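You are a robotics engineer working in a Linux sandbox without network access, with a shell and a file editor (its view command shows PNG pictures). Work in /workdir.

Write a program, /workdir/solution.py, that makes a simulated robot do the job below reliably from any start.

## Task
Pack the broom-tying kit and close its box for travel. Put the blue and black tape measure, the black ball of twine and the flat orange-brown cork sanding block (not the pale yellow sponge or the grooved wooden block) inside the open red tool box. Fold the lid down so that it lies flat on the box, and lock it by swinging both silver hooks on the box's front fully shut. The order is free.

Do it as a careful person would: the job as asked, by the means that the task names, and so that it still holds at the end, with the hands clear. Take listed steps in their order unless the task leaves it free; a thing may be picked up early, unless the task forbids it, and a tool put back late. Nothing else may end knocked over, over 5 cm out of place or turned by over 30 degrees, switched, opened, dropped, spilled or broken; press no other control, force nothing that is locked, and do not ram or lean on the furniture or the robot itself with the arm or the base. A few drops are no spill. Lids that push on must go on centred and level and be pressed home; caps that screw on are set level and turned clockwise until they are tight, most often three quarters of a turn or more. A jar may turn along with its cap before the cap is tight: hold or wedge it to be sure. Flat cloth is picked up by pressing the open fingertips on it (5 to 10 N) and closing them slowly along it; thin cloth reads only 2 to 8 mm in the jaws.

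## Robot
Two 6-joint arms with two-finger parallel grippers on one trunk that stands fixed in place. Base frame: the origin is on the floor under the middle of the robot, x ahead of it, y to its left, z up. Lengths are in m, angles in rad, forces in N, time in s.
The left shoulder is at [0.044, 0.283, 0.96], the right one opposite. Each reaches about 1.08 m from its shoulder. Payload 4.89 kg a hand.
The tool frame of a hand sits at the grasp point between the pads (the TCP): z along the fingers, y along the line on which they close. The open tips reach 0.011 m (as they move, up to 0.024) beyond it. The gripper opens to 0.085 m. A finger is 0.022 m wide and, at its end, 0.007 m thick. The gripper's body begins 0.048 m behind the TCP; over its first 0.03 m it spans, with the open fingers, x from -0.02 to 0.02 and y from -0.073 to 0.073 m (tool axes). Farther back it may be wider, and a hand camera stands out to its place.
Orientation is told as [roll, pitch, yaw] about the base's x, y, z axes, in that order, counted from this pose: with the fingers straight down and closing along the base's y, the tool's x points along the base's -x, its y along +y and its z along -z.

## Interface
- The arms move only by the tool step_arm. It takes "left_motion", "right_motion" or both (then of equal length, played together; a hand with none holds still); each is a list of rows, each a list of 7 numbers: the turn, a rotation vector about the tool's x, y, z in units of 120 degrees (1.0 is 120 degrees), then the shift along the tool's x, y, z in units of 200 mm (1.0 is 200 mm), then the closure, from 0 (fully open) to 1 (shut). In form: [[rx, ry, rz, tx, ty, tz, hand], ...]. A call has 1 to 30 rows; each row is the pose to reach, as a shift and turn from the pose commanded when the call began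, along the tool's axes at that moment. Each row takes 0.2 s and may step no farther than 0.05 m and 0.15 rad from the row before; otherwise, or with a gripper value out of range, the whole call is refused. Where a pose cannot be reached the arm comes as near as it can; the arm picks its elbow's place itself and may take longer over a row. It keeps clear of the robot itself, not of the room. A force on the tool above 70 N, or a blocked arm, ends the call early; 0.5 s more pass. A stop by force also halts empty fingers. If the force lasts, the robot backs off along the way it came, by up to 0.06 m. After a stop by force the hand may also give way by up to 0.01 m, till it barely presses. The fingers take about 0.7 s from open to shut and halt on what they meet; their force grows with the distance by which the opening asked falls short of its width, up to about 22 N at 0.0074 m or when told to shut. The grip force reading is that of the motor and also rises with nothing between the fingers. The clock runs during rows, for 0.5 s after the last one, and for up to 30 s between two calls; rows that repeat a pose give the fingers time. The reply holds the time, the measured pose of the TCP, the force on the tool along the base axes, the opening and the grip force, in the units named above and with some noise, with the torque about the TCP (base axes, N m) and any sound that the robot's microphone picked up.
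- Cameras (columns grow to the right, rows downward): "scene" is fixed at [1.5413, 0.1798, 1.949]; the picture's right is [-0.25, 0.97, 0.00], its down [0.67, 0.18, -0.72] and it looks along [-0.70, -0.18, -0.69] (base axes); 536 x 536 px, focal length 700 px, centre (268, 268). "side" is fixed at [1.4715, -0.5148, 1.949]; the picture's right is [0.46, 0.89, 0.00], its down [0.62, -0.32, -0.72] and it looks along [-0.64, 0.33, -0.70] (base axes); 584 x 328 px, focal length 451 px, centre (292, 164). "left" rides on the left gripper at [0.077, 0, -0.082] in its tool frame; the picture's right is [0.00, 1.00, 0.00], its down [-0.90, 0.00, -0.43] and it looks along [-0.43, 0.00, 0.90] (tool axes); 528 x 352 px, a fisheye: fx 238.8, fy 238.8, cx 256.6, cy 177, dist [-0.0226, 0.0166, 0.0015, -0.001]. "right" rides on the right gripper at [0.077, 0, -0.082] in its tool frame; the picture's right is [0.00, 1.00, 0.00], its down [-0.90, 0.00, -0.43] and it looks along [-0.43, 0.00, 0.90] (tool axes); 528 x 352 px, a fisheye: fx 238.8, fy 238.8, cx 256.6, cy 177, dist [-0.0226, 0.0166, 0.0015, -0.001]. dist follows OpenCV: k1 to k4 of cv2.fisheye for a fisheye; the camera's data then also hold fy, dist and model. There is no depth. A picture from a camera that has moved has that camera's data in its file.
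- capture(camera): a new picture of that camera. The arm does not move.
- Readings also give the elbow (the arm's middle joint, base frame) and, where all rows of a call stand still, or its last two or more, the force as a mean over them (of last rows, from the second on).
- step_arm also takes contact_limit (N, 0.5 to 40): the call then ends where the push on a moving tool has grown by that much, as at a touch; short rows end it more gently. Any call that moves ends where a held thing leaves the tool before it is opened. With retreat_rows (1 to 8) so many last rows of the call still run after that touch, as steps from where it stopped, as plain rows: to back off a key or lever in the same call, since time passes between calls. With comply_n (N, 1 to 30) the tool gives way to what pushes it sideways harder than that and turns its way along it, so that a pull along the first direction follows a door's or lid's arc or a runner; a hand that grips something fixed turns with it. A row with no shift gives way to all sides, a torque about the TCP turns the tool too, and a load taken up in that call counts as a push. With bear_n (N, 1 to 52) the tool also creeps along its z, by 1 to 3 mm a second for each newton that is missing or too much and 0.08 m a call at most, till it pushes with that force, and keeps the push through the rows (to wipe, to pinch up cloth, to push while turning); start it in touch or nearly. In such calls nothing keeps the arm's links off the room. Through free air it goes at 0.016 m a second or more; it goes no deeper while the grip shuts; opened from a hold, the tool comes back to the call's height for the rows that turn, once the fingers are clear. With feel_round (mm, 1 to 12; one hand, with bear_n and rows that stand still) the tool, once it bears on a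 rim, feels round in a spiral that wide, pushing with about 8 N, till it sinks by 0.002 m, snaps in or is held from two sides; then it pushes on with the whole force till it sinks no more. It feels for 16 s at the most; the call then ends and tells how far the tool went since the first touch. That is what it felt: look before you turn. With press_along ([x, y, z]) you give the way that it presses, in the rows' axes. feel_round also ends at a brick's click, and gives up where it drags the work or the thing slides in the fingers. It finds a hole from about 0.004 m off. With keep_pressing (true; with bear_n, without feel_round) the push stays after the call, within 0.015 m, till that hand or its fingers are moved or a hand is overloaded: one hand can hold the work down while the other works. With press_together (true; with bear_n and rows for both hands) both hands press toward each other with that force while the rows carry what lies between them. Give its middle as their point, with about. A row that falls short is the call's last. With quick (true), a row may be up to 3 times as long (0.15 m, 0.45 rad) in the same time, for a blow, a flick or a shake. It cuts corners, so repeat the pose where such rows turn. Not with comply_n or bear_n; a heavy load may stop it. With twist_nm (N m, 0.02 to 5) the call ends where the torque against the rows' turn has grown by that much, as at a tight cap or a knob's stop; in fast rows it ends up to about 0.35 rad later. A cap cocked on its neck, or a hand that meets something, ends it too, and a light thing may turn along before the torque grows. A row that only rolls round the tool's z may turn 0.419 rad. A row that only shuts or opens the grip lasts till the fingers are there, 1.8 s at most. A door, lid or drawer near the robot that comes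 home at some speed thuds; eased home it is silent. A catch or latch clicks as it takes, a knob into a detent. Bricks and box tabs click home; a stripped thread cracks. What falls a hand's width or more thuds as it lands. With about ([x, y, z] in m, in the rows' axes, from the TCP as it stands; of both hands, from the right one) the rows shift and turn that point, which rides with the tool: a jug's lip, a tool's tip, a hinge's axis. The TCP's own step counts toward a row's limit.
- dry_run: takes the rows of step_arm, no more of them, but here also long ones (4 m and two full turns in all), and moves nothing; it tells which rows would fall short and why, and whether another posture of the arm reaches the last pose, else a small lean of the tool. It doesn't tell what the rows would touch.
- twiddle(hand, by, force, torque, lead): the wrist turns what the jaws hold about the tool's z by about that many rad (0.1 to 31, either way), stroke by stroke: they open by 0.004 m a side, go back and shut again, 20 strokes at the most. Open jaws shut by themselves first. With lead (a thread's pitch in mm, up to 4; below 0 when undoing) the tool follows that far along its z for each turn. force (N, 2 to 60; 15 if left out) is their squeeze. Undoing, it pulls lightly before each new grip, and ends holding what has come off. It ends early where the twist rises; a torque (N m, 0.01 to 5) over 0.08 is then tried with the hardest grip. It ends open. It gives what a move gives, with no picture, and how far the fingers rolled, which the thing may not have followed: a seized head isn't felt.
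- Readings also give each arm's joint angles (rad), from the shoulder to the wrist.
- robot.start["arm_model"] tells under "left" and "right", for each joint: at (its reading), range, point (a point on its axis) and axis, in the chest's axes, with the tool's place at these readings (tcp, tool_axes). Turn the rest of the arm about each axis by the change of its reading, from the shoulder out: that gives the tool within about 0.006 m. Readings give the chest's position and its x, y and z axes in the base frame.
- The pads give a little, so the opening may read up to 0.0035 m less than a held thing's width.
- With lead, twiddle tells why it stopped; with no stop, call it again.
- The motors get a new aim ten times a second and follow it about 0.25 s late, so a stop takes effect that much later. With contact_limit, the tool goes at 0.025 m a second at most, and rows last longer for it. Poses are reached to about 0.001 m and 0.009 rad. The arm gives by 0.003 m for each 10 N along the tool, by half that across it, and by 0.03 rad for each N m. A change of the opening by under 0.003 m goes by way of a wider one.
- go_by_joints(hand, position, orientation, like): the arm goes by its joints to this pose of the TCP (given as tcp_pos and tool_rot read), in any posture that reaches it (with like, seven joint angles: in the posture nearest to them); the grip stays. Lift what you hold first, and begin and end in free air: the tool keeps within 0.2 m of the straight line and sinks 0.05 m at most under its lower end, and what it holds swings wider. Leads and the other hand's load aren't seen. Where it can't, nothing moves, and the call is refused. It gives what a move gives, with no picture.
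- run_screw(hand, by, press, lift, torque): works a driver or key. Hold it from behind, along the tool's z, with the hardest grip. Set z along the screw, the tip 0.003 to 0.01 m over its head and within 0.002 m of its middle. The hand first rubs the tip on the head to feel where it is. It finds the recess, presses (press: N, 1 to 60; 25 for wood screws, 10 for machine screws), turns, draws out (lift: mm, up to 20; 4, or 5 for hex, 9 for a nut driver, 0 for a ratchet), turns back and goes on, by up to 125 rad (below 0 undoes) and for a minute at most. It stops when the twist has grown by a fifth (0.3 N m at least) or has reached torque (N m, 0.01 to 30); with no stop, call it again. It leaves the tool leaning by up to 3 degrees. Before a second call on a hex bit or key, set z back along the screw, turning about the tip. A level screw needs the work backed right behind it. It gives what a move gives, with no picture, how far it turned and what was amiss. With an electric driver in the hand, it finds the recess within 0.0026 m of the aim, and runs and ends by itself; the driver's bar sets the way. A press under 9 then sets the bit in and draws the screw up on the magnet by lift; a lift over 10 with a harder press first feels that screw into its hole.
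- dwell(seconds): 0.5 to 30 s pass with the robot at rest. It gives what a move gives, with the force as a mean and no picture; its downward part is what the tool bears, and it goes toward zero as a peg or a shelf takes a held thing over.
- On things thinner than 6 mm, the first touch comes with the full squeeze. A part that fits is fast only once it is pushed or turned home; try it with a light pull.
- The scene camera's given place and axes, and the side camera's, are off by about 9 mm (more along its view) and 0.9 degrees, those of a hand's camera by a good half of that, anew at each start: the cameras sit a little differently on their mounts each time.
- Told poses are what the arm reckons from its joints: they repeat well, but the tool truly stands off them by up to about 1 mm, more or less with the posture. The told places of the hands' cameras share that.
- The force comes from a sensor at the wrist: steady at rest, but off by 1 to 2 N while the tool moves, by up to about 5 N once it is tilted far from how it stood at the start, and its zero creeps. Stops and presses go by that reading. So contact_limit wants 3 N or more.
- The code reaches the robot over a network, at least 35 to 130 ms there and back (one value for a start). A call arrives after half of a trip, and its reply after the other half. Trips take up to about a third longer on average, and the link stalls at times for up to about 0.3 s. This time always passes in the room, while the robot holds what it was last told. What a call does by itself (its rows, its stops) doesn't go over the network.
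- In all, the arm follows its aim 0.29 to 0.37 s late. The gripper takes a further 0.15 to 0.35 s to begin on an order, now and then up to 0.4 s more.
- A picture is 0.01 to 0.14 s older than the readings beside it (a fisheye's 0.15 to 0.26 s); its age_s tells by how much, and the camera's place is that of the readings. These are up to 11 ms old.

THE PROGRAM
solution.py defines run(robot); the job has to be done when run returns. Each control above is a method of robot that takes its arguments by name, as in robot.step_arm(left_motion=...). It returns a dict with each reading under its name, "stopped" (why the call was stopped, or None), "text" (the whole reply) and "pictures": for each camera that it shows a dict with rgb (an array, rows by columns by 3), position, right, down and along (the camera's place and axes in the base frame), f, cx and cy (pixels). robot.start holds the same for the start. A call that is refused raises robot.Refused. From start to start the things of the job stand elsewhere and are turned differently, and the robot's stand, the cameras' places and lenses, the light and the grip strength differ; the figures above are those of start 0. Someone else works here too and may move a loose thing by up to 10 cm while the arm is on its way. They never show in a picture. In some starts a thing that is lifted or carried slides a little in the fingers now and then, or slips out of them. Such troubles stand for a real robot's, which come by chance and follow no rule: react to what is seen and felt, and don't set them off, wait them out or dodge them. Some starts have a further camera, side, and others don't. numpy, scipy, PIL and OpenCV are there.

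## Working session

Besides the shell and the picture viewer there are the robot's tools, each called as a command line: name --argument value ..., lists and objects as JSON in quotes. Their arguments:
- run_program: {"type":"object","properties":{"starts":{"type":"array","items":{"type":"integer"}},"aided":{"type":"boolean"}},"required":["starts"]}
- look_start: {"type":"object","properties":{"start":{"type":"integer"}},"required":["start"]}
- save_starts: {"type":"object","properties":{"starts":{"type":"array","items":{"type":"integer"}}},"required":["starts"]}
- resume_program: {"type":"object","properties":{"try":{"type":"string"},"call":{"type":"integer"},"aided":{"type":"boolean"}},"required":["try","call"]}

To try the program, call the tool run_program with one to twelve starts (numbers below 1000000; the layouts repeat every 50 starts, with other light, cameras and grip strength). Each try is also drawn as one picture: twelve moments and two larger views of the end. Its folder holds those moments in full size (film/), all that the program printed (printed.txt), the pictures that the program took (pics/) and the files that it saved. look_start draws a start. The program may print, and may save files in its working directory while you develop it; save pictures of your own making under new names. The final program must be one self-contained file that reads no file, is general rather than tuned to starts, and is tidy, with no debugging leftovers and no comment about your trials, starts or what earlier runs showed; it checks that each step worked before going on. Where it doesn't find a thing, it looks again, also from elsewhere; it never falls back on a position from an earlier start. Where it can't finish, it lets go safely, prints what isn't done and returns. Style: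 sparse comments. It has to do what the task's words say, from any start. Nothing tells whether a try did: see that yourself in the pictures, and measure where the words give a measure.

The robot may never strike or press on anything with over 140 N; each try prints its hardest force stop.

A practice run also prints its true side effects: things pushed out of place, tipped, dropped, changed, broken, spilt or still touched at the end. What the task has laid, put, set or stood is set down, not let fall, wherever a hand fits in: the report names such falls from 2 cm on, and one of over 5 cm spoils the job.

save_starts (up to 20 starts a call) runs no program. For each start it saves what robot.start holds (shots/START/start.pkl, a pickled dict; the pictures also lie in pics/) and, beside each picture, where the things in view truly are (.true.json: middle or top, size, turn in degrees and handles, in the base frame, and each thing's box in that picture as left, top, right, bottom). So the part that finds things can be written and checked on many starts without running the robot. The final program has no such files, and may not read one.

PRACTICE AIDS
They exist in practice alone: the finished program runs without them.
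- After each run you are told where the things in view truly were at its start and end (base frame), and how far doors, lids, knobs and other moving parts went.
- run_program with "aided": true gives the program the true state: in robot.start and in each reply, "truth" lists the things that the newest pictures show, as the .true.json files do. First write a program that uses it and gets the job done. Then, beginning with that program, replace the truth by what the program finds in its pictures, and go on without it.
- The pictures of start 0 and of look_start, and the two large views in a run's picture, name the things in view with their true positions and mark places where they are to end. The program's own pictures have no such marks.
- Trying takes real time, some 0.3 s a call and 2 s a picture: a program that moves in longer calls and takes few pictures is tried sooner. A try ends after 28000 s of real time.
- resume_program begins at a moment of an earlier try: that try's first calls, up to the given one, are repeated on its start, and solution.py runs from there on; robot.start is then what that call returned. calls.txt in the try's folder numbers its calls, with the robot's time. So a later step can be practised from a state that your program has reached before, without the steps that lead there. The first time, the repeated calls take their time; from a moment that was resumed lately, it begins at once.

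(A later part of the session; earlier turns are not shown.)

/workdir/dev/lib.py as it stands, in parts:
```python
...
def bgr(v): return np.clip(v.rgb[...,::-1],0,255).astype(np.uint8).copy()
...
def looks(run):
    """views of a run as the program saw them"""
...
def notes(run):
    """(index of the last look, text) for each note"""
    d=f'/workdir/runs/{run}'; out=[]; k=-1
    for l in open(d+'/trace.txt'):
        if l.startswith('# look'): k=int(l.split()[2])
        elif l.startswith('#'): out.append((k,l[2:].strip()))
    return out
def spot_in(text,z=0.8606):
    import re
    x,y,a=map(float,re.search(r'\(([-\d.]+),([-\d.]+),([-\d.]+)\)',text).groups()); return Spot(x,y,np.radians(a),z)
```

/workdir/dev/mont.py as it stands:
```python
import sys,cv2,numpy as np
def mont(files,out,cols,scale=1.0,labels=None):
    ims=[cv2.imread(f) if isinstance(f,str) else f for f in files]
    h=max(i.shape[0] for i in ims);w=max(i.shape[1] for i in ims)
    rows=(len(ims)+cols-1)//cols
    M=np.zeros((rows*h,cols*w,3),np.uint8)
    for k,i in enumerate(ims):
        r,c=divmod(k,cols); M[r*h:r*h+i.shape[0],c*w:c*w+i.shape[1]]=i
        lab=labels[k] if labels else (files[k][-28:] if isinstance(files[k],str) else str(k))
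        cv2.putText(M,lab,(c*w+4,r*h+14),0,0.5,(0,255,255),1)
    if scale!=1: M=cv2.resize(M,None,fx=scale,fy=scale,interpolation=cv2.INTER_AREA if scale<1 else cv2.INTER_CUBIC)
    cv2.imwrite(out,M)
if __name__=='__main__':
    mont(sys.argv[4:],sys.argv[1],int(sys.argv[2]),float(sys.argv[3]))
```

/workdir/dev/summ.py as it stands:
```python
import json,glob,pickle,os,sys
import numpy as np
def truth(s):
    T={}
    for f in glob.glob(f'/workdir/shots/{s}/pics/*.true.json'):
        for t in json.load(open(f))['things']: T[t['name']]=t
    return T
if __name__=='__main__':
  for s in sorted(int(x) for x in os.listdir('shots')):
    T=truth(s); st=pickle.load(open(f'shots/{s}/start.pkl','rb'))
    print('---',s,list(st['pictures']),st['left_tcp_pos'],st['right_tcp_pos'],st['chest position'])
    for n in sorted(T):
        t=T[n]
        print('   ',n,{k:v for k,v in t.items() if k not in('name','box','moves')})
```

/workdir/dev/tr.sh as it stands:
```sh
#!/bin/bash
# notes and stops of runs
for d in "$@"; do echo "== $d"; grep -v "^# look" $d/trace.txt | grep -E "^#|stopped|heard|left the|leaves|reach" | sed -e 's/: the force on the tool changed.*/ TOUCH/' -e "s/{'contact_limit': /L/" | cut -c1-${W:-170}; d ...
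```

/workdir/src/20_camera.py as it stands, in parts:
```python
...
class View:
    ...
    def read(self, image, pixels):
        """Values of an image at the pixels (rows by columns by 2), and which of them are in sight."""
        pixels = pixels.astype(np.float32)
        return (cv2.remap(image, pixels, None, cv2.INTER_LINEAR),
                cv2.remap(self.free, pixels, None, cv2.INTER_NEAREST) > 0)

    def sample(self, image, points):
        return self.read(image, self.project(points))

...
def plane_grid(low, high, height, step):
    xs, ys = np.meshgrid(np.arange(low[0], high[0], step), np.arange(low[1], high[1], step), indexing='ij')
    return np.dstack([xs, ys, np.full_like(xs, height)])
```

run_program --starts '[26,27,36,28,29,30,31,32]'

```text
start 26: the program ran to its end; ended at 482 s after 163 calls; force stops 0; side effects: none; picture: runs/018_start26/film.png
truly, at the start (base frame, m): tape measure middle [0.714, -0.236, 0.893], turned 158.0 degrees; tool box middle [0.652, 0.15, 0.922], turned -90.0 degrees; ball of twine middle [0.492, -0.265, 0.895], turned 171.0 degrees; sanding block middle [0.445, -0.122, 0.875], turned -22.0 degrees; tool box lid middle [0.814, 0.15, 1.07], turned to 105.0 degrees (shut 0.0, open 105.0); left tool box latch middle [0.542, 0.242, 0.955], turned to 60.0 degrees (shut 0.0, open 60.0); right tool box latch middle [0.542, 0.002, 0.955], turned to 60.0 degrees (shut 0.0, open 60.0); drill chuck middle [0.727, -0.281, 1.058], turned to 0.0 degrees (shut 0.0, open 360.0)
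truly, at the end (base frame, m): tape measure middle [0.652, 0.276, 0.897], turned -90.0 degrees; tool box middle [0.651, 0.152, 0.922], turned -90.0 degrees; ball of twine middle [0.653, 0.175, 0.899], turned -178.0 degrees; sanding block middle [0.652, 0.051, 0.879], turned -90.0 degrees; tool box lid middle [0.649, 0.152, 1.017], turned to -0.0 degrees (shut 0.0, open 105.0); left tool box latch middle [0.543, 0.267, 0.974], turned to 0.0 degrees (shut 0.0, open 60.0); right tool box latch middle [0.541, 0.027, 0.974], turned to 0.0 degrees (shut 0.0, open 60.0); drill direction switch middle [0.709, -0.379, 1.024], slid to 0.005 (shut -0.005, open 0.005); cordless drill middle [0.714, -0.38, 0.998], turned 82.0 degrees
truly, parts that move: tool box lid turns from 0 (shut) to 105 (open) degrees: 105 at the start, -0 to 105 on the way, -0 at the end; left tool box latch turns from 0 (shut) to 60 (open) degrees: 60 at the start, -0 to 60 on the way, 0 at the end; right tool box latch turns from 0 (shut) to 60 (open) degrees: 60 at the start, -0 to 60 on the way, 0 at the end; drill chuck turns from 0 (shut) to 360 (open) degrees: 0 at the start, 0 to 0 on the way, 0 at the end; drill direction switch slides from -5 (shut) to 5 (open) mm: 5 at the start, 5 to 5 on the way, 5 at the end; drill trigger slides from 0 (shut) to 8 (open) mm: -0 at the start, -0 to -0 on the way, -0 at the end; drill battery release latch turns from 0 (shut) to 14 (open) degrees: -0 at the start, -0 to -0 on the way, -0 at the end; broom head bristles turns from 0 (shut) to 28 (open) degrees: 0.1 at the start, 0.1 to 0.1 on the way, 0.1 at the end
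Setback: the sanding block is not where it was
Done: packed, closed and locked.

start 27: the program ran to its end; ended at 371 s after 121 calls; force stops 0; side effects: none; picture: runs/018_start27/film.png
truly, at the start (base frame, m): tape measure middle [0.722, -0.361, 0.893], turned 125.0 degrees; tool box middle [0.759, 0.16, 0.922], turned -92.0 degrees; ball of twine middle [0.578, -0.493, 0.895], turned 19.0 degrees; sanding block middle [0.674, -0.222, 0.875], turned -83.0 degrees; tool box lid middle [0.921, 0.154, 1.07], turned to 105.0 degrees (shut 0.0, open 105.0); left tool box latch middle [0.653, 0.256, 0.955], turned to 60.0 degrees (shut 0.0, open 60.0); right tool box latch middle [0.644, 0.016, 0.955], turned to 60.0 degrees (shut 0.0, open 60.0)
truly, at the end (base frame, m): tape measure middle [0.761, 0.261, 0.897], turned -92.0 degrees; tool box middle [0.759, 0.16, 0.922], turned -92.0 degrees; ball of twine middle [0.753, 0.021, 0.899], turned 61.0 degrees; sanding block middle [0.757, 0.14, 0.879], turned 88.0 degrees; tool box lid middle [0.756, 0.16, 1.017], turned to -0.0 degrees (shut 0.0, open 105.0); left tool box latch middle [0.654, 0.279, 0.974], turned to 0.0 degrees (shut 0.0, open 60.0); right tool box latch middle [0.645, 0.039, 0.974], turned to 0.0 degrees (shut 0.0, open 60.0)
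truly, parts that move: tool box lid turns from 0 (shut) to 105 (open) degrees: 105 at the start, -0 to 105 on the way, -0 at the end; left tool box latch turns from 0 (shut) to 60 (open) degrees: 60 at the start, -0 to 60 on the way, 0 at the end; right tool box latch turns from 0 (shut) to 60 (open) degrees: 60 at the start, -0 to 60 on the way, 0 at the end; drill chuck turns from 0 (shut) to 360 (open) degrees: 0 at the start, 0 to 0 on the way, 0 at the end; drill trigger slides from 0 (shut) to 8 (open) mm: -0 at the start, -0 to -0 on the way, -0 at the end; drill battery release latch turns from 0 (shut) to 14 (open) degrees: -0 at the start, -0 to -0 on the way, -0 at the end; drill direction switch slides from -5 (shut) to 5 (open) mm: 5 at the start, 5 to 5 on the way, 5 at the end; broom head bristles turns from 0 (shut) to 28 (open) degrees: 0.1 at the start, 0.1 to 0.1 on the way, 0.1 at the end
Done: packed, closed and locked.

start 36: the program ran to its end; ended at 377 s after 126 calls; force stops 0; side effects: none; picture: runs/018_start36/film.png
truly, at the start (base frame, m): tape measure middle [0.66, -0.344, 0.893], turned -87.0 degrees; tool box middle [0.752, 0.15, 0.922], turned -90.0 degrees; ball of twine middle [0.544, -0.385, 0.895], turned 146.0 degrees; sanding block middle [0.557, -0.183, 0.875], turned -148.0 degrees; tool box lid middle [0.914, 0.15, 1.07], turned to 105.0 degrees (shut 0.0, open 105.0); left tool box latch middle [0.642, 0.242, 0.955], turned to 60.0 degrees (shut 0.0, open 60.0); right tool box latch middle [0.642, 0.002, 0.955], turned to 60.0 degrees (shut 0.0, open 60.0)
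truly, at the end (base frame, m): tape measure middle [0.749, 0.012, 0.897], turned -90.0 degrees; tool box middle [0.752, 0.15, 0.922], turned -90.0 degrees; ball of twine middle [0.75, 0.112, 0.899], turned -49.0 degrees; sanding block middle [0.75, 0.253, 0.879], turned 90.0 degrees; tool box lid middle [0.749, 0.15, 1.017], turned to -0.0 degrees (shut 0.0, open 105.0); left tool box latch middle [0.642, 0.265, 0.974], turned to 0.0 degrees (shut 0.0, open 60.0); right tool box latch middle [0.642, 0.025, 0.974], turned to 0.0 degrees (shut 0.0, open 60.0)
truly, parts that move: tool box lid turns from 0 (shut) to 105 (open) degrees: 105 at the start, -0 to 105 on the way, -0 at the end; left tool box latch turns from 0 (shut) to 60 (open) degrees: 60 at the start, 0 to 60 on the way, 0 at the end; right tool box latch turns from 0 (shut) to 60 (open) degrees: 60 at the start, -0 to 60 on the way, 0 at the end; drill chuck turns from 0 (shut) to 360 (open) degrees: 0 at the start, 0 to 0 on the way, 0 at the end; drill trigger slides from 0 (shut) to 8 (open) mm: -0 at the start, -0 to -0 on the way, -0 at the end; drill battery release latch turns from 0 (shut) to 14 (open) degrees: -0 at the start, -0 to -0 on the way, -0 at the end; drill direction switch slides from -5 (shut) to 5 (open) mm: 5 at the start, 5 to 5 on the way, 5 at the end
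Done: packed, closed and locked.

start 28: the program ran to its end; ended at 375 s after 125 calls; force stops 0; side effects: none; picture: runs/018_start28/film.png
truly, at the start (base frame, m): tape measure middle [0.652, -0.244, 0.893], turned 83.0 degrees; tool box middle [0.702, 0.2, 0.922], turned -90.0 degrees; ball of twine middle [0.495, -0.279, 0.895], turned 69.0 degrees; sanding block middle [0.58, -0.067, 0.875], turned -150.0 degrees; tool box lid middle [0.864, 0.2, 1.07], turned to 105.0 degrees (shut 0.0, open 105.0); left tool box latch middle [0.592, 0.292, 0.955], turned to 60.0 degrees (shut 0.0, open 60.0); right tool box latch middle [0.592, 0.052, 0.955], turned to 60.0 degrees (shut 0.0, open 60.0)
truly, at the end (base frame, m): tape measure middle [0.7, 0.318, 0.897], turned -90.0 degrees; tool box middle [0.702, 0.2, 0.922], turned -90.0 degrees; ball of twine middle [0.7, 0.08, 0.899], turned -81.0 degrees; sanding block middle [0.699, 0.2, 0.879], turned -90.0 degrees; tool box lid middle [0.7, 0.2, 1.017], turned to -0.0 degrees (shut 0.0, open 105.0); left tool box latch middle [0.592, 0.315, 0.974], turned to 0.0 degrees (shut 0.0, open 60.0); right tool box latch middle [0.592, 0.075, 0.974], turned to 0.0 degrees (shut 0.0, open 60.0)
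truly, parts that move: tool box lid turns from 0 (shut) to 105 (open) degrees: 105 at the start, -0 to 105 on the way, -0 at the end; left tool box latch turns from 0 (shut) to 60 (open) degrees: 60 at the start, 0 to 60 on the way, 0 at the end; right tool box latch turns from 0 (shut) to 60 (open) degrees: 60 at the start, -0 to 60 on the way, 0 at the end; drill direction switch slides from -5 (shut) to 5 (open) mm: 5 at the start, 5 to 5 on the way, 5 at the end; drill trigger slides from 0 (shut) to 8 (open) mm: -0 at the start, -0 to -0 on the way, -0 at the end; drill chuck turns from 0 (shut) to 360 (open) degrees: 0 at the start, 0 to 0 on the way, 0 at the end; drill battery release latch turns from 0 (shut) to 14 (open) degrees: -0 at the start, -0 to -0 on the way, -0 at the end
Done: packed, closed and locked.

start 29: the program ran to its end; ended at 385 s after 128 calls; force stops 0; side effects: none; picture: runs/018_start29/film.png
truly, at the start (base frame, m): tape measure middle [0.648, -0.053, 0.893], turned -12.0 degrees; tool box middle [0.684, 0.249, 0.922], turned -93.0 degrees; ball of twine middle [0.68, -0.147, 0.895], turned 112.0 degrees; sanding block middle [0.478, -0.115, 0.875], turned -17.0 degrees; tool box lid middle [0.846, 0.24, 1.07], turned to 105.0 degrees (shut 0.0, open 105.0); left tool box latch middle [0.579, 0.347, 0.955], turned to 60.0 degrees (shut 0.0, open 60.0); right tool box latch middle [0.567, 0.107, 0.955], turned to 60.0 degrees (shut 0.0, open 60.0); drill chuck middle [0.728, -0.231, 1.058], turned to 0.0 degrees (shut 0.0, open 360.0)
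truly, at the end (base frame, m): tape measure middle [0.677, 0.113, 0.897], turned -93.0 degrees; tool box middle [0.684, 0.249, 0.922], turned -93.0 degrees; ball of twine middle [0.682, 0.21, 0.899], turned -116.0 degrees; sanding block middle [0.688, 0.35, 0.879], turned 87.0 degrees; tool box lid middle [0.681, 0.249, 1.017], turned to -0.0 degrees (shut 0.0, open 105.0); left tool box latch middle [0.58, 0.369, 0.974], turned to 0.0 degrees (shut 0.0, open 60.0); right tool box latch middle [0.568, 0.13, 0.974], turned to 0.0 degrees (shut 0.0, open 60.0)
truly, parts that move: tool box lid turns from 0 (shut) to 105 (open) degrees: 105 at the start, -0 to 105 on the way, -0 at the end; left tool box latch turns from 0 (shut) to 60 (open) degrees: 60 at the start, -0 to 60 on the way, 0 at the end; right tool box latch turns from 0 (shut) to 60 (open) degrees: 60 at the start, -0 to 60 on the way, 0 at the end; drill chuck turns from 0 (shut) to 360 (open) degrees: 0 at the start, 0 to 0 on the way, 0 at the end; drill direction switch slides from -5 (shut) to 5 (open) mm: 5 at the start, 5 to 5 on the way, 5 at the end; drill trigger slides from 0 (shut) to 8 (open) mm: -0 at the start, -0 to -0 on the way, -0 at the end; drill battery release latch turns from 0 (shut) to 14 (open) degrees: -0 at the start, -0 to -0 on the way, -0 at the end; broom head bristles turns from 0 (shut) to 28 (open) degrees: 0.1 at the start, 0.1 to 0.1 on the way, 0.1 at the end
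Done: packed, closed and locked.

start 30: the program ran to its end; ended at 370 s after 123 calls; force stops 0; side effects: none; picture: runs/018_start30/film.png
truly, at the start (base frame, m): tape measure middle [0.692, -0.192, 0.893], turned 77.0 degrees; tool box middle [0.652, 0.2, 0.922], turned -90.0 degrees; ball of twine middle [0.458, -0.149, 0.895], turned -70.0 degrees; sanding block middle [0.478, 0.021, 0.875], turned -110.0 degrees; tool box lid middle [0.814, 0.2, 1.07], turned to 105.0 degrees (shut 0.0, open 105.0); left tool box latch middle [0.542, 0.292, 0.955], turned to 60.0 degrees (shut 0.0, open 60.0); right tool box latch middle [0.542, 0.052, 0.955], turned to 60.0 degrees (shut 0.0, open 60.0); drill chuck middle [0.727, -0.231, 1.058], turned to 0.0 degrees (shut 0.0, open 360.0); drill trigger middle [0.717, -0.307, 1.015], slid to -0.0 (shut 0.0, open 0.008); drill direction switch middle [0.709, -0.329, 1.024], slid to 0.005 (shut -0.005, open 0.005); cordless drill middle [0.714, -0.33, 0.998], turned 82.0 degrees
truly, at the end (base frame, m): tape measure middle [0.652, 0.324, 0.897], turned -90.0 degrees; tool box middle [0.652, 0.2, 0.922], turned -90.0 degrees; ball of twine middle [0.652, 0.08, 0.899], turned 125.0 degrees; sanding block middle [0.652, 0.201, 0.879], turned -90.0 degrees; tool box lid middle [0.649, 0.2, 1.017], turned to -0.0 degrees (shut 0.0, open 105.0); left tool box latch middle [0.543, 0.315, 0.974], turned to 0.0 degrees (shut 0.0, open 60.0); right tool box latch middle [0.542, 0.075, 0.974], turned to 0.0 degrees (shut 0.0, open 60.0)
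truly, parts that move: tool box lid turns from 0 (shut) to 105 (open) degrees: 105 at the start, -0 to 105 on the way, -0 at the end; left tool box latch turns from 0 (shut) to 60 (open) degrees: 60 at the start, -0 to 60 on the way, 0 at the end; right tool box latch turns from 0 (shut) to 60 (open) degrees: 60 at the start, -0 to 60 on the way, 0 at the end; drill chuck turns from 0 (shut) to 360 (open) degrees: 0 at the start, 0 to 0 on the way, 0 at the end; drill trigger slides from 0 (shut) to 8 (open) mm: -0 at the start, -0 to -0 on the way, -0 at the end; drill direction switch slides from -5 (shut) to 5 (open) mm: 5 at the start, 5 to 5 on the way, 5 at the end; drill battery release latch turns from 0 (shut) to 14 (open) degrees: -0 at the start, -0 to -0 on the way, -0 at the end; broom head bristles turns from 0 (shut) to 28 (open) degrees: 0.1 at the start, 0.1 to 0.1 on the way, 0.1 at the end
Done: packed, closed and locked.

start 31: the program ran to its end; ended at 361 s after 120 calls; force stops 0; side effects: none; picture: runs/018_start31/film.png
truly, at the start (base frame, m): tape measure middle [0.564, -0.294, 0.893], turned -6.0 degrees; tool box middle [0.702, 0.15, 0.922], turned -90.0 degrees; ball of twine middle [0.611, -0.518, 0.895], turned 114.0 degrees; sanding block middle [0.702, -0.126, 0.875], turned -31.0 degrees; tool box lid middle [0.864, 0.15, 1.07], turned to 105.0 degrees (shut 0.0, open 105.0); left tool box latch middle [0.592, 0.242, 0.955], turned to 60.0 degrees (shut 0.0, open 60.0); right tool box latch middle [0.592, 0.002, 0.955], turned to 60.0 degrees (shut 0.0, open 60.0); drill chuck middle [0.777, -0.281, 1.058], turned to 0.0 degrees (shut 0.0, open 360.0); drill trigger middle [0.767, -0.357,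 1.015], slid to -0.0 (shut 0.0, open 0.008); drill direction switch middle [0.759, -0.379, 1.024], slid to 0.005 (shut -0.005, open 0.005)
truly, at the end (base frame, m): tape measure middle [0.702, 0.111, 0.897], turned -90.0 degrees; tool box middle [0.702, 0.15, 0.922], turned -90.0 degrees; ball of twine middle [0.703, 0.01, 0.899], turned 144.0 degrees; sanding block middle [0.704, 0.211, 0.879], turned -180.0 degrees; tool box lid middle [0.699, 0.15, 1.017], turned to -0.0 degrees (shut 0.0, open 105.0); left tool box latch middle [0.592, 0.265, 0.974], turned to 0.0 degrees (shut 0.0, open 60.0); right tool box latch middle [0.592, 0.025, 0.974], turned to 0.0 degrees (shut 0.0, open 60.0)
truly, parts that move: tool box lid turns from 0 (shut) to 105 (open) degrees: 105 at the start, -0 to 105 on the way, -0 at the end; left tool box latch turns from 0 (shut) to 60 (open) degrees: 60 at the start, -0 to 60 on the way, 0 at the end; right tool box latch turns from 0 (shut) to 60 (open) degrees: 60 at the start, -0 to 60 on the way, 0 at the end; drill chuck turns from 0 (shut) to 360 (open) degrees: 0 at the start, 0 to 0 on the way, 0 at the end; drill trigger slides from 0 (shut) to 8 (open) mm: -0 at the start, -0 to -0 on the way, -0 at the end; drill direction switch slides from -5 (shut) to 5 (open) mm: 5 at the start, 5 to 5 on the way, 5 at the end; drill battery release latch turns from 0 (shut) to 14 (open) degrees: -0 at the start, -0 to -0 on the way, -0 at the end; broom head bristles turns from 0 (shut) to 28 (open) degrees: 0.1 at the start, 0.1 to 0.1 on the way, 0.1 at the end
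Done: packed, closed and locked.

start 32: the program ran to its end; ended at 389 s after 128 calls; force stops 0; side effects: none; picture: runs/018_start32/film.png
truly, at the start (base frame, m): tape measure middle [0.716, -0.09, 0.893], turned 12.0 degrees; tool box middle [0.652, 0.15, 0.922], turned -90.0 degrees; ball of twine middle [0.435, -0.393, 0.895], turned -60.0 degrees; sanding block middle [0.532, -0.169, 0.875], turned 91.0 degrees; tool box lid middle [0.814, 0.15, 1.07], turned to 105.0 degrees (shut 0.0, open 105.0); left tool box latch middle [0.542, 0.242, 0.955], turned to 60.0 degrees (shut 0.0, open 60.0); right tool box latch middle [0.542, 0.002, 0.955], turned to 60.0 degrees (shut 0.0, open 60.0); drill chuck middle [0.727, -0.281, 1.058], turned to 0.0 degrees (shut 0.0, open 360.0); drill direction switch middle [0.709, -0.379, 1.024], slid to 0.005 (shut -0.005, open 0.005); drill trigger middle [0.717, -0.357, 1.015], slid to -0.0 (shut 0.0, open 0.008); cordless drill middle [0.714, -0.38, 0.998], turned 82.0 degrees
truly, at the end (base frame, m): tape measure middle [0.666, 0.254, 0.897], turned 90.0 degrees; tool box middle [0.652, 0.15, 0.922], turned -90.0 degrees; ball of twine middle [0.65, 0.015, 0.899], turned 180.0 degrees; sanding block middle [0.65, 0.131, 0.879], turned 90.0 degrees; tool box lid middle [0.649, 0.15, 1.017], turned to -0.0 degrees (shut 0.0, open 105.0); left tool box latch middle [0.542, 0.265, 0.974], turned to 0.0 degrees (shut 0.0, open 60.0); right tool box latch middle [0.542, 0.025, 0.974], turned to 0.0 degrees (shut 0.0, open 60.0); drill direction switch middle [0.709, -0.379, 1.024], slid to 0.005 (shut -0.005, open 0.005); cordless drill middle [0.714, -0.38, 0.998], turned 82.0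 degrees
truly, parts that move: tool box lid turns from 0 (shut) to 105 (open) degrees: 105 at the start, -0 to 105 on the way, -0 at the end; left tool box latch turns from 0 (shut) to 60 (open) degrees: 60 at the start, -0 to 60 on the way, 0 at the end; right tool box latch turns from 0 (shut) to 60 (open) degrees: 60 at the start, -0 to 60 on the way, 0 at the end; drill chuck turns from 0 (shut) to 360 (open) degrees: 0 at the start, 0 to 0 on the way, 0 at the end; drill direction switch slides from -5 (shut) to 5 (open) mm: 5 at the start, 5 to 5 on the way, 5 at the end; drill trigger slides from 0 (shut) to 8 (open) mm: -0 at the start, -0 to -0 on the way, -0 at the end; drill battery release latch turns from 0 (shut) to 14 (open) degrees: -0 at the start, -0 to -0 on the way, -0 at the end; broom head bristles turns from 0 (shut) to 28 (open) degrees: 0.1 at the start, 0.1 to 0.1 on the way, 0.1 at the end
Done: packed, closed and locked.
```

```bash
cd /workdir; W=150 dev/tr.sh runs/018_start26 | grep -v "^# carry"; for s in 27 36 28 29 30 31 32; do echo == $s; W=130 dev/tr.sh runs/018_start$s | grep -E "set down|placed|hook|route|heard|SETB"; done
```

```text
== runs/018_start26
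# calibrated 0.8608 1144
# box (0.6514,0.1494,-0.3) 0.3304 1.833
# drill (0.7140,-0.3814,81.5) [np.float64(0.45850109157025565)]
# found sand/f0 (0.4438,-0.1226,158.3) s=0.75 | next sand/f0 (0.7102,0.5828,93.9) s=0.35
# found tape/f0 (0.7133,-0.2381,156.3) s=0.66 | next tape/f0 (0.9190,-0.0368,176.3) s=0.04
# found ball/f0 (0.4906,-0.2657,0.0) s=0.74 | next ball/f0 (0.7054,-0.8269,0.0) s=0.24
# plan tape measure right 0.6566 0.032 0.056 -30 0.02117
# route [0.02, 0, (0, 0.35)]
# check tape/f0 (0.7133,-0.2389,156.1) s=0.67 0.0007965
# joint tape/f0 (0.7132,-0.2384,156.5) s=0.68 0.0005105
# check tape/f0 (0.7155,-0.2369,161.7) s=0.64 0.002499
# box check (0.6474,0.1493,-0.8) 0.3493 1.833
    117.1 r [0.6519, 0.2692, 0.9396] [0.0, -0.525, 1.56] F [0.9, 1.0, -1.9] w 0.032 28.0 L5} stopped in row 24 (right hand) TOUCH
    118.7 r [0.6518, 0.2691, 0.9395] [0.0, -0.529, 1.562] F [0.9, 0.9, -1.8] w 0.032 27.9 L6} stopped in row 5 (right hand) TOUCH
# set down [-0.0003, -0.0003, 0.0367]
# placed tape/f0 (0.6521,0.2694,-90.3) s=0.00 tape/f0 (0.6494,0.2854,-90.3) s=0.46
# plan sanding block right 0.1392 0.062 0.085 0 0.04612
# check sand/f0 (0.4431,-0.1236,158.5) s=0.69 0.001238
# joint sand/f0 (0.4434,-0.1229,158.4) s=0.76 0.0006069
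# check sand/f0 (0.4569,-0.1413,162.3) s=0.41 0.02278
# SETBACK the sanding block is not where it was
# box (0.6511,0.1514,-0.6) 0.3308 1.833
# drill (0.7135,-0.3811,81.9) [np.float64(0.47149005215298534)]
# box check (0.6517,0.1519,-0.2) 0.3317 1.833
# found sand/f0 (0.5101,-0.1588,157.9) s=0.75 | next sand/f0 (0.7101,0.5826,92.1) s=0.34
# found tape/f0 (0.6540,0.2780,84.2) s=0.53 | next tape/f0 (0.8449,0.7122,98.8) s=0.00
# found ball/f0 (0.4894,-0.2673,0.0) s=0.68 | next ball/f0 (0.7271,-0.5142,0.0) s=0.24
# plan ball of twine right 0.07977 0.07519 0.085 0 0.05827
# check ball/f0 (0.4936,-0.2589,0.0) s=0.47 0.009392
# joint ball/f0 (0.4895,-0.2689,0.0) s=0.66 0.001595
# check ball/f0 (0.4889,-0.2696,0.0) s=0.48 0.002324
# box check (0.6508,0.1547,-1.2) 0.2448 1.833
    281.2 r [0.6522, 0.1717, 0.8992] [-0.002, -0.002, 1.175] F [-0.4, 0.3, 0.2] w 0.0725 24.2 L3.5} stopped in row 18 (right hand) TOUCH
# set down [0.0005, -0.0002, 0.0004]
# placed ball/f0 (0.6517,0.1719,7.3) s=0.00 ball/f0 (0.6509,0.1736,0.0) s=0.50
# plan sanding block right 0.1057 0.062 0.085 0 0.04232
# check sand/f0 (0.5103,-0.1593,158.1) s=0.70 0.0005562
# joint sand/f0 (0.5102,-0.1589,158.2) s=0.76 0.0004823
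# check sand/f0 (0.5128,-0.1601,157.8) s=0.64 0.002982
# box check (0.6490,0.1553,-0.2) 0.2555 1.833
    324.1 r [0.6519, 0.0512, 0.891] [0.003, 0.0, -1.571] F [0.2, 0.5, 0.7] w 0.0621 27.7 L3.5} stopped in row 17 (right hand) TOUCH
# set down [0.0005, -0.0007, 0.0027]
# placed sand/f0 (0.6514,0.0519,-270.2) s=0.00 sand/f0 (0.6504,0.0486,-269.8) s=0.68
# box check (0.6515,0.1521,-0.2) 0.331 1.833
# found sand/f0 (0.6535,0.0514,89.7) s=0.63 | next sand/f2 (0.6486,0.0740,-3.2) s=0.33
# found tape/f0 (0.6550,0.2765,86.8) s=0.63 | next
# found ball/f0 (0.6549,0.1763,0.0) s=0.68 | next ball/f1 (0.3784,0.0759,-3.8) s=0.29
# route [0.02, 0, (0.35, 0)]
# box check (0.6504,0.1526,-0.4) 0.4127 0
    440.1 r [0.5162, 0.0074, 1.0103] [0.127, -0.783, -0.103] F [0.5, -1.0, 0.8] w 0.0 22.4 L4} stopped in row 8 (right hand) TOUCH
# hook felt 6
# box check (0.6484,0.1503,-0.9) 0.345 0
# hook seen 0 [np.float32(0.60657316)]
    464.0 r [0.5182, 0.2475, 1.0099] [0.115, -0.782, -0.094] F [0.1, 0.0, 1.2] w 0.0 20.5 L4} stopped in row 9 (right hand) TOUCH
# hook felt 6
# box check (0.6485,0.1498,0.1) 0.354 0
# hook seen -1 [np.float32(0.6553972)]
== 27
# set down [0.0006, 0.0003, 0.0035]
# placed tape/f0 (0.7611,0.2604,-91.9) s=0.00 tape/f0 (0.7618,0.2591,-85.9) s=0.52
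# set down [0.0004, -0.0003, 0.0001]
# placed sand/f0 (0.7571,0.1405,-91.9) s=0.00 sand/f0 (0.7593,0.1413,-92.2) s=0.67
# set down [0.0004, 0.0001, -0.002]
# placed ball/f0 (0.7531,0.0206,-316.9) s=0.00 ball/f0 (0.7546,0.0209,0.0) s=0.72
    275.8 l [0.6676, 0.1623, 1.021] [-0.96, 0.002, 1.538] F [0.8, 0.1, 0.1] w 0.0852 0.2   heard: thud
# hook felt 5
# hook seen 1 [np.float32(0.53304505)]
# hook felt 4
# hook seen 0 [np.float32(0.5522764)]
== 36
# set down [0.0002, -0.0, 0.0006]
# placed sand/f0 (0.7497,0.2516,-90.0) s=0.00 sand/f0 (0.7496,0.2513,-90.1) s=0.70
# set down [0.0004, -0.0001, 0.0001]
# placed ball/f0 (0.7498,0.1116,-195.0) s=0.00 ball/f0 (0.7509,0.1136,0.0) s=0.73
# set down [0.0, -0.0004, 0.0004]
# placed tape/f0 (0.7499,0.0116,-270.0) s=0.00 tape/f0 (0.7512,0.0117,-270.4) s=0.54
    281.4 l [0.6637, 0.1508, 1.0218] [-0.96, -0.004, 1.564] F [0.9, 3.1, -2.2] w 0.0848 0.1   heard: thud
# hook felt 2
# hook seen -1 [np.float32(0.53639567)]
# hook felt 1
# hook seen -2 [np.float32(0.58598787)]
== 28
# set down [0.0003, -0.0002, 0.0007]
# placed tape/f0 (0.6996,0.3194,-89.9) s=0.00 tape/f0 (0.6991,0.3214,-88.1) s=0.48
# set down [-0.0002, -0.0004, 0.0004]
# placed sand/f0 (0.6999,0.1994,90.1) s=0.00 sand/f0 (0.7003,0.1996,89.6) s=0.70
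# set down [0.0006, -0.0006, 0.001]
# placed ball/f0 (0.7002,0.0794,-149.9) s=0.00 ball/f0 (0.7014,0.0791,0.0) s=0.69
    282.3 l [0.6107, 0.1987, 1.0214] [-0.959, -0.001, 1.569] F [-0.8, 0.0, 1.1] w 0.0851 0.0   heard: thud
# route [0.02, 0, (0.35, 0)]
# hook felt 4
# hook seen 0 [np.float32(0.5588637)]
# hook felt 5
# hook seen -1 [np.float32(0.5033442)]
== 29
# set down [-0.0002, -0.0009, 0.0006]
# placed sand/f0 (0.6881,0.3514,-92.6) s=0.00 sand/f0 (0.6868,0.3534,-92.6) s=0.70
# set down [0.0004, -0.0001, 0.0]
# placed ball/f0 (0.6816,0.2116,132.4) s=0.00 ball/f0 (0.6815,0.2099,0.0) s=0.65
# set down [0.0003, 0.0003, -0.0001]
# placed tape/f0 (0.6770,0.1117,-272.6) s=0.00 tape/f0 (0.6798,0.1099,-272.4) s=0.53
    286.6 l [0.5943, 0.2553, 1.0199] [-0.962, 0.001, 1.529] F [0.3, -1.6, -0.9] w 0.0853 0.0   heard: thud
# route [0.02, 0.12, (0, 0)]
# hook felt 8
# hook seen 0 [np.float32(0.5162719)]
# hook felt 8
# hook seen -2 [np.float32(0.47756952)]
== 30
# route [0.02, 0.12, (0, 0.35)]
# set down [0.0002, -0.0005, 0.0017]
# placed tape/f0 (0.6519,0.3210,-90.1) s=0.00 tape/f0 (0.6508,0.3314,-91.3) s=0.48
# set down [0.0003, -0.0003, -0.0002]
# placed sand/f0 (0.6518,0.2010,89.9) s=0.00 sand/f0 (0.6518,0.1997,89.7) s=0.71
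# set down [0.0005, 0.0001, 0.0004]
# placed ball/f0 (0.6517,0.0810,-165.1) s=0.00 ball/f0 (0.6513,0.0771,0.0) s=0.69
# route [0.02, 0, (0.35, 0)]
# hook felt 6
# hook seen -1 [np.float32(0.5015445)]
# hook felt 6
# hook seen -1 [np.float32(0.5513837)]
== 31
# set down [0.0001, 0.0003, 0.0002]
# placed sand/f0 (0.7015,0.2108,-359.9) s=0.00 sand/f0 (0.7052,0.2098,-359.6) s=0.72
# set down [0.0003, -0.0001, 0.0048]
# placed tape/f0 (0.7017,0.1108,-89.9) s=0.00 tape/f0 (0.7045,0.1089,-89.5) s=0.58
# set down [0.0002, -0.0003, 0.0008]
# placed ball/f0 (0.7019,0.0108,-329.9) s=0.00 ball/f0 (0.7035,0.0088,0.0) s=0.73
    267.5 l [0.6143, 0.1501, 1.0209] [-0.962, 0.0, 1.569] F [2.6, 0.4, 3.6] w 0.0851 0.0   heard: thud
# route [0.02, 0, (0.15, 0.15)]
# hook felt 5
# hook seen -1 [np.float32(0.5903268)]
# hook felt 5
# hook seen -1 [np.float32(0.60849535)]
== 32
# route [0.02, 0.12, (0, 0.35)]
# route [0.02, 0, (0.35, 0)]
# set down [0.0003, 0.0002, 0.0001]
# placed tape/f0 (0.6658,0.2530,89.7) s=0.00 tape/f0 (0.6750,0.2517,84.9) s=0.44
# set down [0.0001, -0.0, 0.0008]
# placed sand/f0 (0.6503,0.1330,89.7) s=0.00 sand/f0 (0.6499,0.1321,89.3) s=0.72
# set down [0.0001, 0.0003, -0.0002]
# placed ball/f0 (0.6498,0.0130,-120.3) s=0.00 ball/f0 (0.6506,0.0160,0.0) s=0.72
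    291.8 l [0.5615, 0.1478, 1.0219] [-0.963, -0.002, 1.566] F [2.7, 0.7, -0.7] w 0.0852 0.1   heard: thud
# route [0.02, 0, (0.35, 0)]
# hook felt 2
# hook seen 0 [np.float32(0.50869846)]
# hook felt 2
# hook seen 0 [np.float32(0.52607477)]
```

View /workdir/runs/018_start26/film.png

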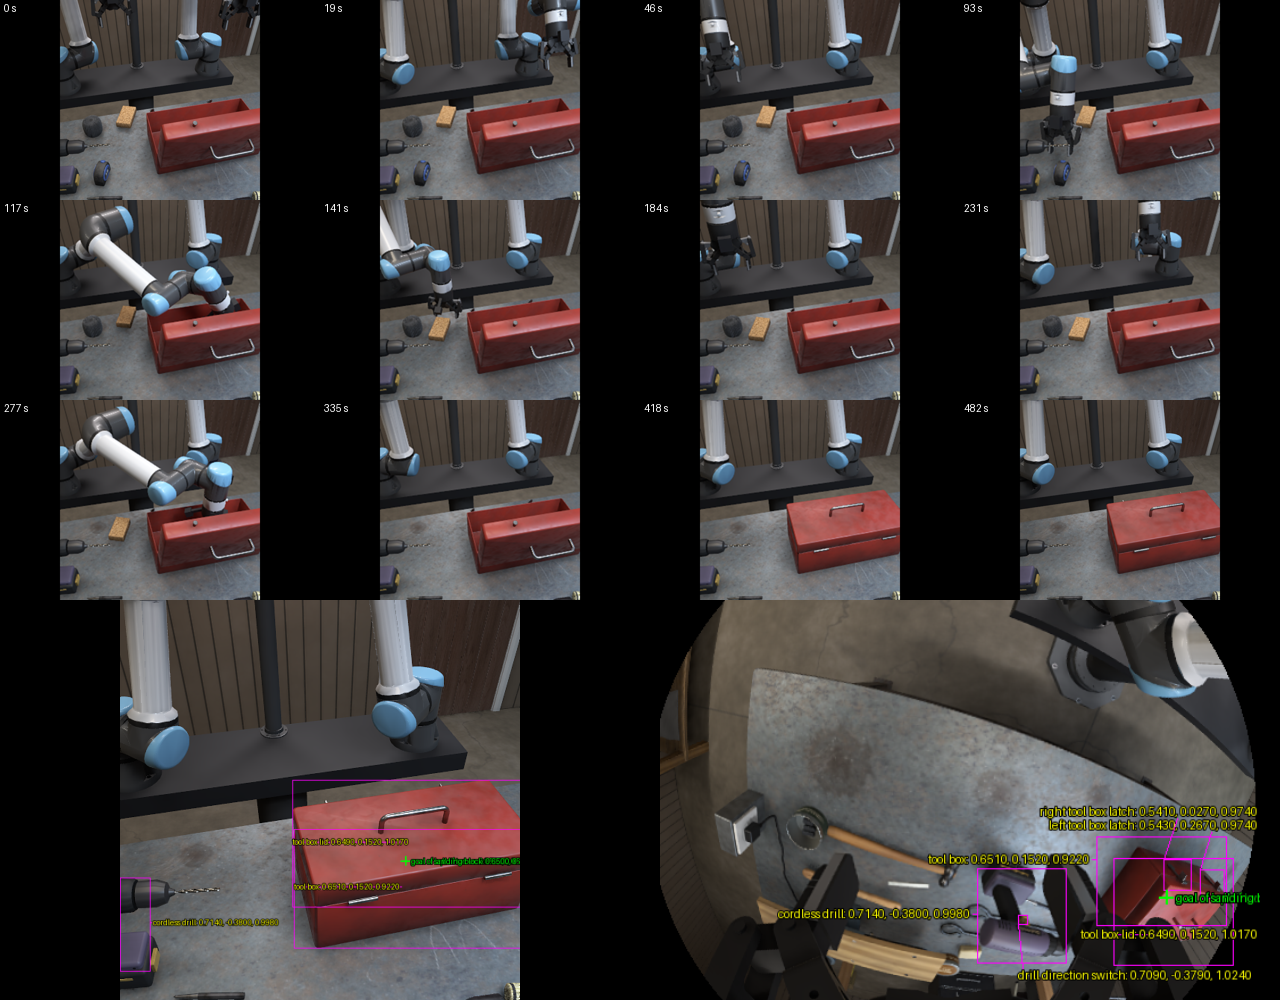

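```bash
cd /workdir; grep -n -A16 "^# carry" runs/018_start26/trace.txt | head -22 | cut -c1-220; cd dev; cat > t24.py <<'EOF'
from lib import *
V=looks('018_start26')
idx=[k for k,t in notes('018_start26') if t.startswith(('box check','placed','check'))][:4]
print(idx)
ims=[bgr(V[k]) for k in idx]
cv2.imwrite('/workdir/view/a.png',np.vstack([np.hstack(ims[:2]),np.hstack(ims[2:])]))
EOF
python t24.py
```

```text
39:# carry [[0.7064, -0.2351, 0.9118, 0.9153, 0.0], [0.6996, -0.232, 0.9248, 0.9153, 0.0], [0.6957, -0.2274, 0.9293, 0.9604, 0.0], [0.6917, -0.2227, 0.9338, 0.9887, 0.0], [0.6878, -0.218, 0.9338, 0.9998, 0.0], [0.6839, -
40-    100.3 r [0.7137, -0.2371, 0.8986] [0.0, -0.517, -0.415] F [0.0, 0.1, 0.8] w 0.0559 0.1 {'contact_limit': 5}  
41-# look 11 right
42-# check tape/f0 (0.7155,-0.2369,161.7) s=0.64 0.002499
43-    102.5 r [0.7136, -0.237, 0.8987] [0.0, -0.519, -0.414] F [0.4, 0.4, 1.2] w 0.032 28.0   
44-    108.1 r [0.5716, -0.0282, 1.0612] [0.0, -0.524, 1.57] F [0.8, 0.7, -2.9] w 0.032 28.0   
45-    111.0 r [0.6498, 0.2691, 1.0523] [0.0, -0.524, 1.57] F [0.5, 0.9, -2.8] w 0.032 28.3   
46-# look 12 right
47-# box check (0.6474,0.1493,-0.8) 0.3493 1.833
48-    117.1 r [0.6519, 0.2692, 0.9396] [0.0, -0.525, 1.56] F [0.9, 1.0, -1.9] w 0.032 28.0 {'contact_limit': 5} stopped in row 24 (right hand): the force on the tool changed by as much as was asked; the commanded pose n
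49-    118.7 r [0.6518, 0.2691, 0.9395] [0.0, -0.529, 1.562] F [0.9, 0.9, -1.8] w 0.032 27.9 {'contact_limit': 6} stopped in row 5 (right hand): the force on the tool changed by as much as was asked; the commanded pose n
50-# set down [-0.0003, -0.0003, 0.0367]
51-    120.6 r [0.6518, 0.2692, 0.9396] [0.002, -0.52, 1.56] F [0.7, 0.7, 0.2] w 0.0483 0.1   
52-    123.2 r [0.6526, 0.2687, 1.0526] [-0.002, -0.529, 1.567] F [0.7, 0.7, -0.1] w 0.0483 0.1   
53-# look 13 right
54-# placed tape/f0 (0.6521,0.2694,-90.3) s=0.00 tape/f0 (0.6494,0.2854,-90.3) s=0.46
55-# plan sanding block right 0.1392 0.062 0.085 0 0.04612
--
62:# carry [[0.4438, -0.1226, 0.8993, 0.0, 0.0], [0.4438, -0.1226, 0.9143, 0.0, 0.0], [0.4394, -0.0898, 0.9193, 0.0, 0.0], [0.4358, -0.0576, 0.9193, 0.0, 0.0], [0.4338, -0.023, 0.9193, 0.0, 0.0], [0.435, 0.0092, 0.9193, 
63-    141.4 r [0.444, -0.1224, 0.8848] [0.0, -0.003, 2.761] F [-0.1, 0.5, 0.0] w 0.0851 0.0 {'contact_limit': 5}  
64-    142.3 r [0.444, -0.1224, 0.8849] [0.0, -0.003, 2.761] F [0.3, 0.2, 0.0] w 0.0851 0.1 {'contact_limit': 5}  
65-# look 15 right
[10, 11, 12, 13]
```

View /workdir/view/a.png

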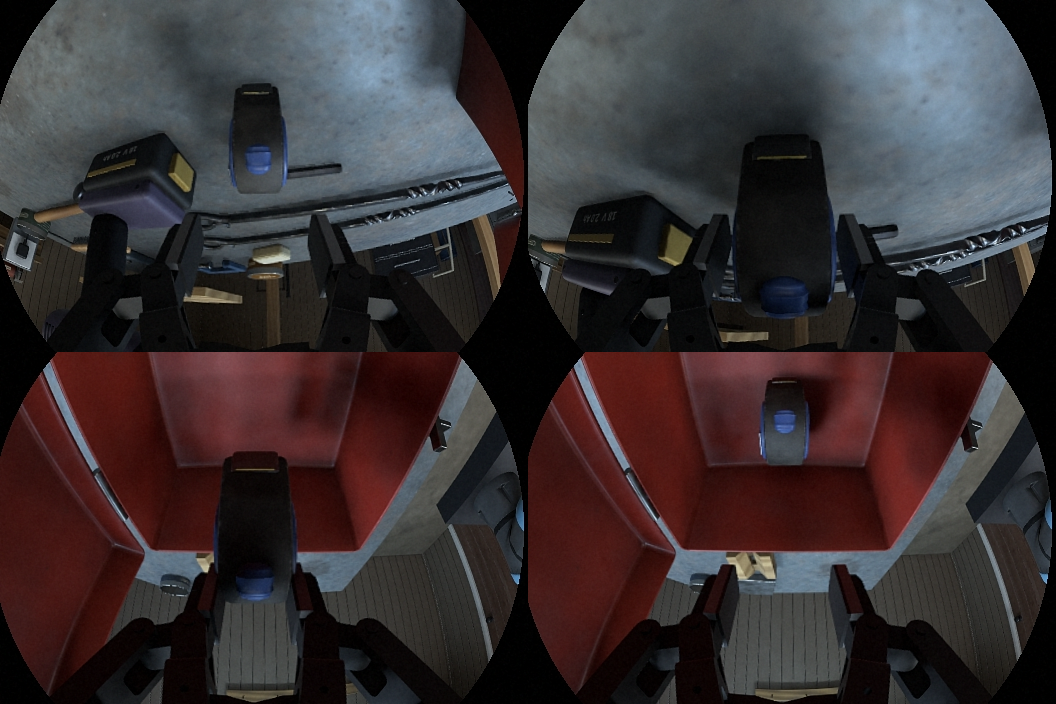

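```bash
cd /workdir; grep -H "set down" runs/*/trace.txt | awk -F'[][,]' '{ if ($4>0.006) print $1,$4 }' | cut -c1-80; echo; grep -l "left the tool" runs/*/trace.txt; sed -n 39p runs/018_start26/trace.txt | python -c "
import sys,ast
for r in ast.literal_eval(sys.stdin.read().split('carry ')[1]): print(r)"; ls runs/018_start26 runs/018_start26/film
```

```text
runs/008_start1/trace.txt:# set down   0.0676
runs/010_start6/trace.txt:# set down   0.0133
runs/010_start6/trace.txt:# set down   0.0129
runs/011_start12/trace.txt:# set down   0.0102
runs/011_start9/trace.txt:# set down   0.0143
runs/012_start6/trace.txt:# set down   0.0076
runs/014_start27/trace.txt:# set down   0.0062
runs/018_start26/trace.txt:# set down   0.0367

runs/010_start5/trace.txt
runs/010_start6/trace.txt
runs/011_start11/trace.txt
runs/011_start9/trace.txt
runs/012_start11/trace.txt
runs/012_start9/trace.txt
runs/013_start23/trace.txt
runs/014_start26/trace.txt
runs/014_start27/trace.txt
runs/017_start27/trace.txt
[0.7064, -0.2351, 0.9118, 0.9153, 0.0]
[0.6996, -0.232, 0.9248, 0.9153, 0.0]
[0.6957, -0.2274, 0.9293, 0.9604, 0.0]
[0.6917, -0.2227, 0.9338, 0.9887, 0.0]
[0.6878, -0.218, 0.9338, 0.9998, 0.0]
[0.6839, -0.2133, 0.9338, 0.9936, 0.0]
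[0.6801, -0.2086, 0.9338, 0.9701, 0.0]
[0.6762, -0.2039, 0.9338, 0.9297, 0.0]
[0.6724, -0.1992, 0.9338, 0.8731, 0.0]
[0.6685, -0.1945, 0.9338, 0.8014, 0.0]
[0.6648, -0.1898, 0.9338, 0.7157, 0.0]
[0.661, -0.1851, 0.9338, 0.6176, 0.0]
[0.6573, -0.1804, 0.9338, 0.5088, 0.0]
[0.6536, -0.1757, 0.9338, 0.3911, 0.0]
[0.6499, -0.171, 0.9378, 0.2666, 0.0]
[0.6463, -0.1663, 0.9418, 0.1375, 0.0]
[0.6406, -0.1587, 0.9738, 0.0323, 0.0]
[0.6323, -0.1473, 0.9418, 0.0059, 0.0]
[0.6193, -0.1283, 0.9678, 0.0059, 0.0]
[0.6144, -0.1207, 0.9998, 0.0059, 0.0]
[0.6097, -0.113, 1.0318, 0.0059, 0.0]
[0.5967, -0.09, 1.0534, 0.0059, 0.0]
[0.5834, -0.0609, 1.0588, 0.0059, 0.0]
[0.5727, -0.0282, 1.0608, 0.0059, 0.0]
[0.5667, 0.005, 1.0608, 0.0059, 0.0]
[0.5654, 0.0386, 1.0528, 0.0059, 0.0]
[0.5689, 0.0727, 1.0528, 0.0059, 0.0]
[0.5758, 0.1037, 1.0528, 0.0059, 0.0]
[0.5859, 0.135, 1.0528, 0.0059, 1.0]
[0.5988, 0.1666, 1.0528, 0.0059, 1.0]
[0.6121, 0.1948, 1.0528, 0.0059, 1.0]
[0.6267, 0.2232, 1.0528, 0.0059, 1.0]
[0.6422, 0.2516, 1.0528, 0.0059, 1.0]
[0.6521, 0.2694, 1.0528, 0.0059, 1.0]
runs/018_start26:
calls.txt
film
film.png
looks.pkl
pics
printed.txt
solution.py
trace.txt

runs/018_start26/film:
00_0s.png
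01_19s.png
02_46s.png
03_93s.png
04_117s.png
05_141s.png
06_184s.png
07_231s.png
08_277s.png
09_335s.png
10_418s.png
11_482s.png
```

```bash
cd /workdir; export OMP_NUM_THREADS=1 OPENBLAS_NUM_THREADS=1; cd dev; cat > t25.py <<'EOF'
from lib import *
import ast
# top-down mosaic with the carries drawn in
tiles=[]
for run in sys.argv[1:]:
    V=looks(run); N=notes(run)
    box=spot_in([t for k,t in N if t.startswith('box (')][0])
    grid=plane_grid((0.33,-0.75),(1.1,0.55),0.875,0.002)
    acc=[];
    for v in V[:10]:
        im,seen=v.sample(v.rgb,grid); d=np.linalg.norm(grid[...,:2]-v.place[:2],axis=-1)
        acc.append((im,np.where(seen,d,9)))
    k=np.argmin([a[1] for a in acc],0); im=np.take_along_axis(np.array([a[0] for a in acc]),k[None,...,None],0)[0]
    im=np.clip(im[...,::-1]*1.3,0,255).astype(np.uint8).copy()
    for _,t in N:
        if t.startswith('carry [['):
            for r in ast.literal_eval(t[6:]):
                cv2.circle(im,(int((r[1]+0.75)/0.002),int((r[0]-0.33)/0.002)),2,(0,255,0) if r[2]<0.965 else (0,255,255),-1)
    tiles.append(im[::-1,::-1])
cv2.imwrite('/workdir/view/a.png',np.vstack([np.hstack(tiles[i:i+2]) for i in range(0,len(tiles),2)]))
EOF
python t25.py 018_start27 018_start28 018_start29 018_start31 018_start32 018_start36
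```

```text
(no output)
```

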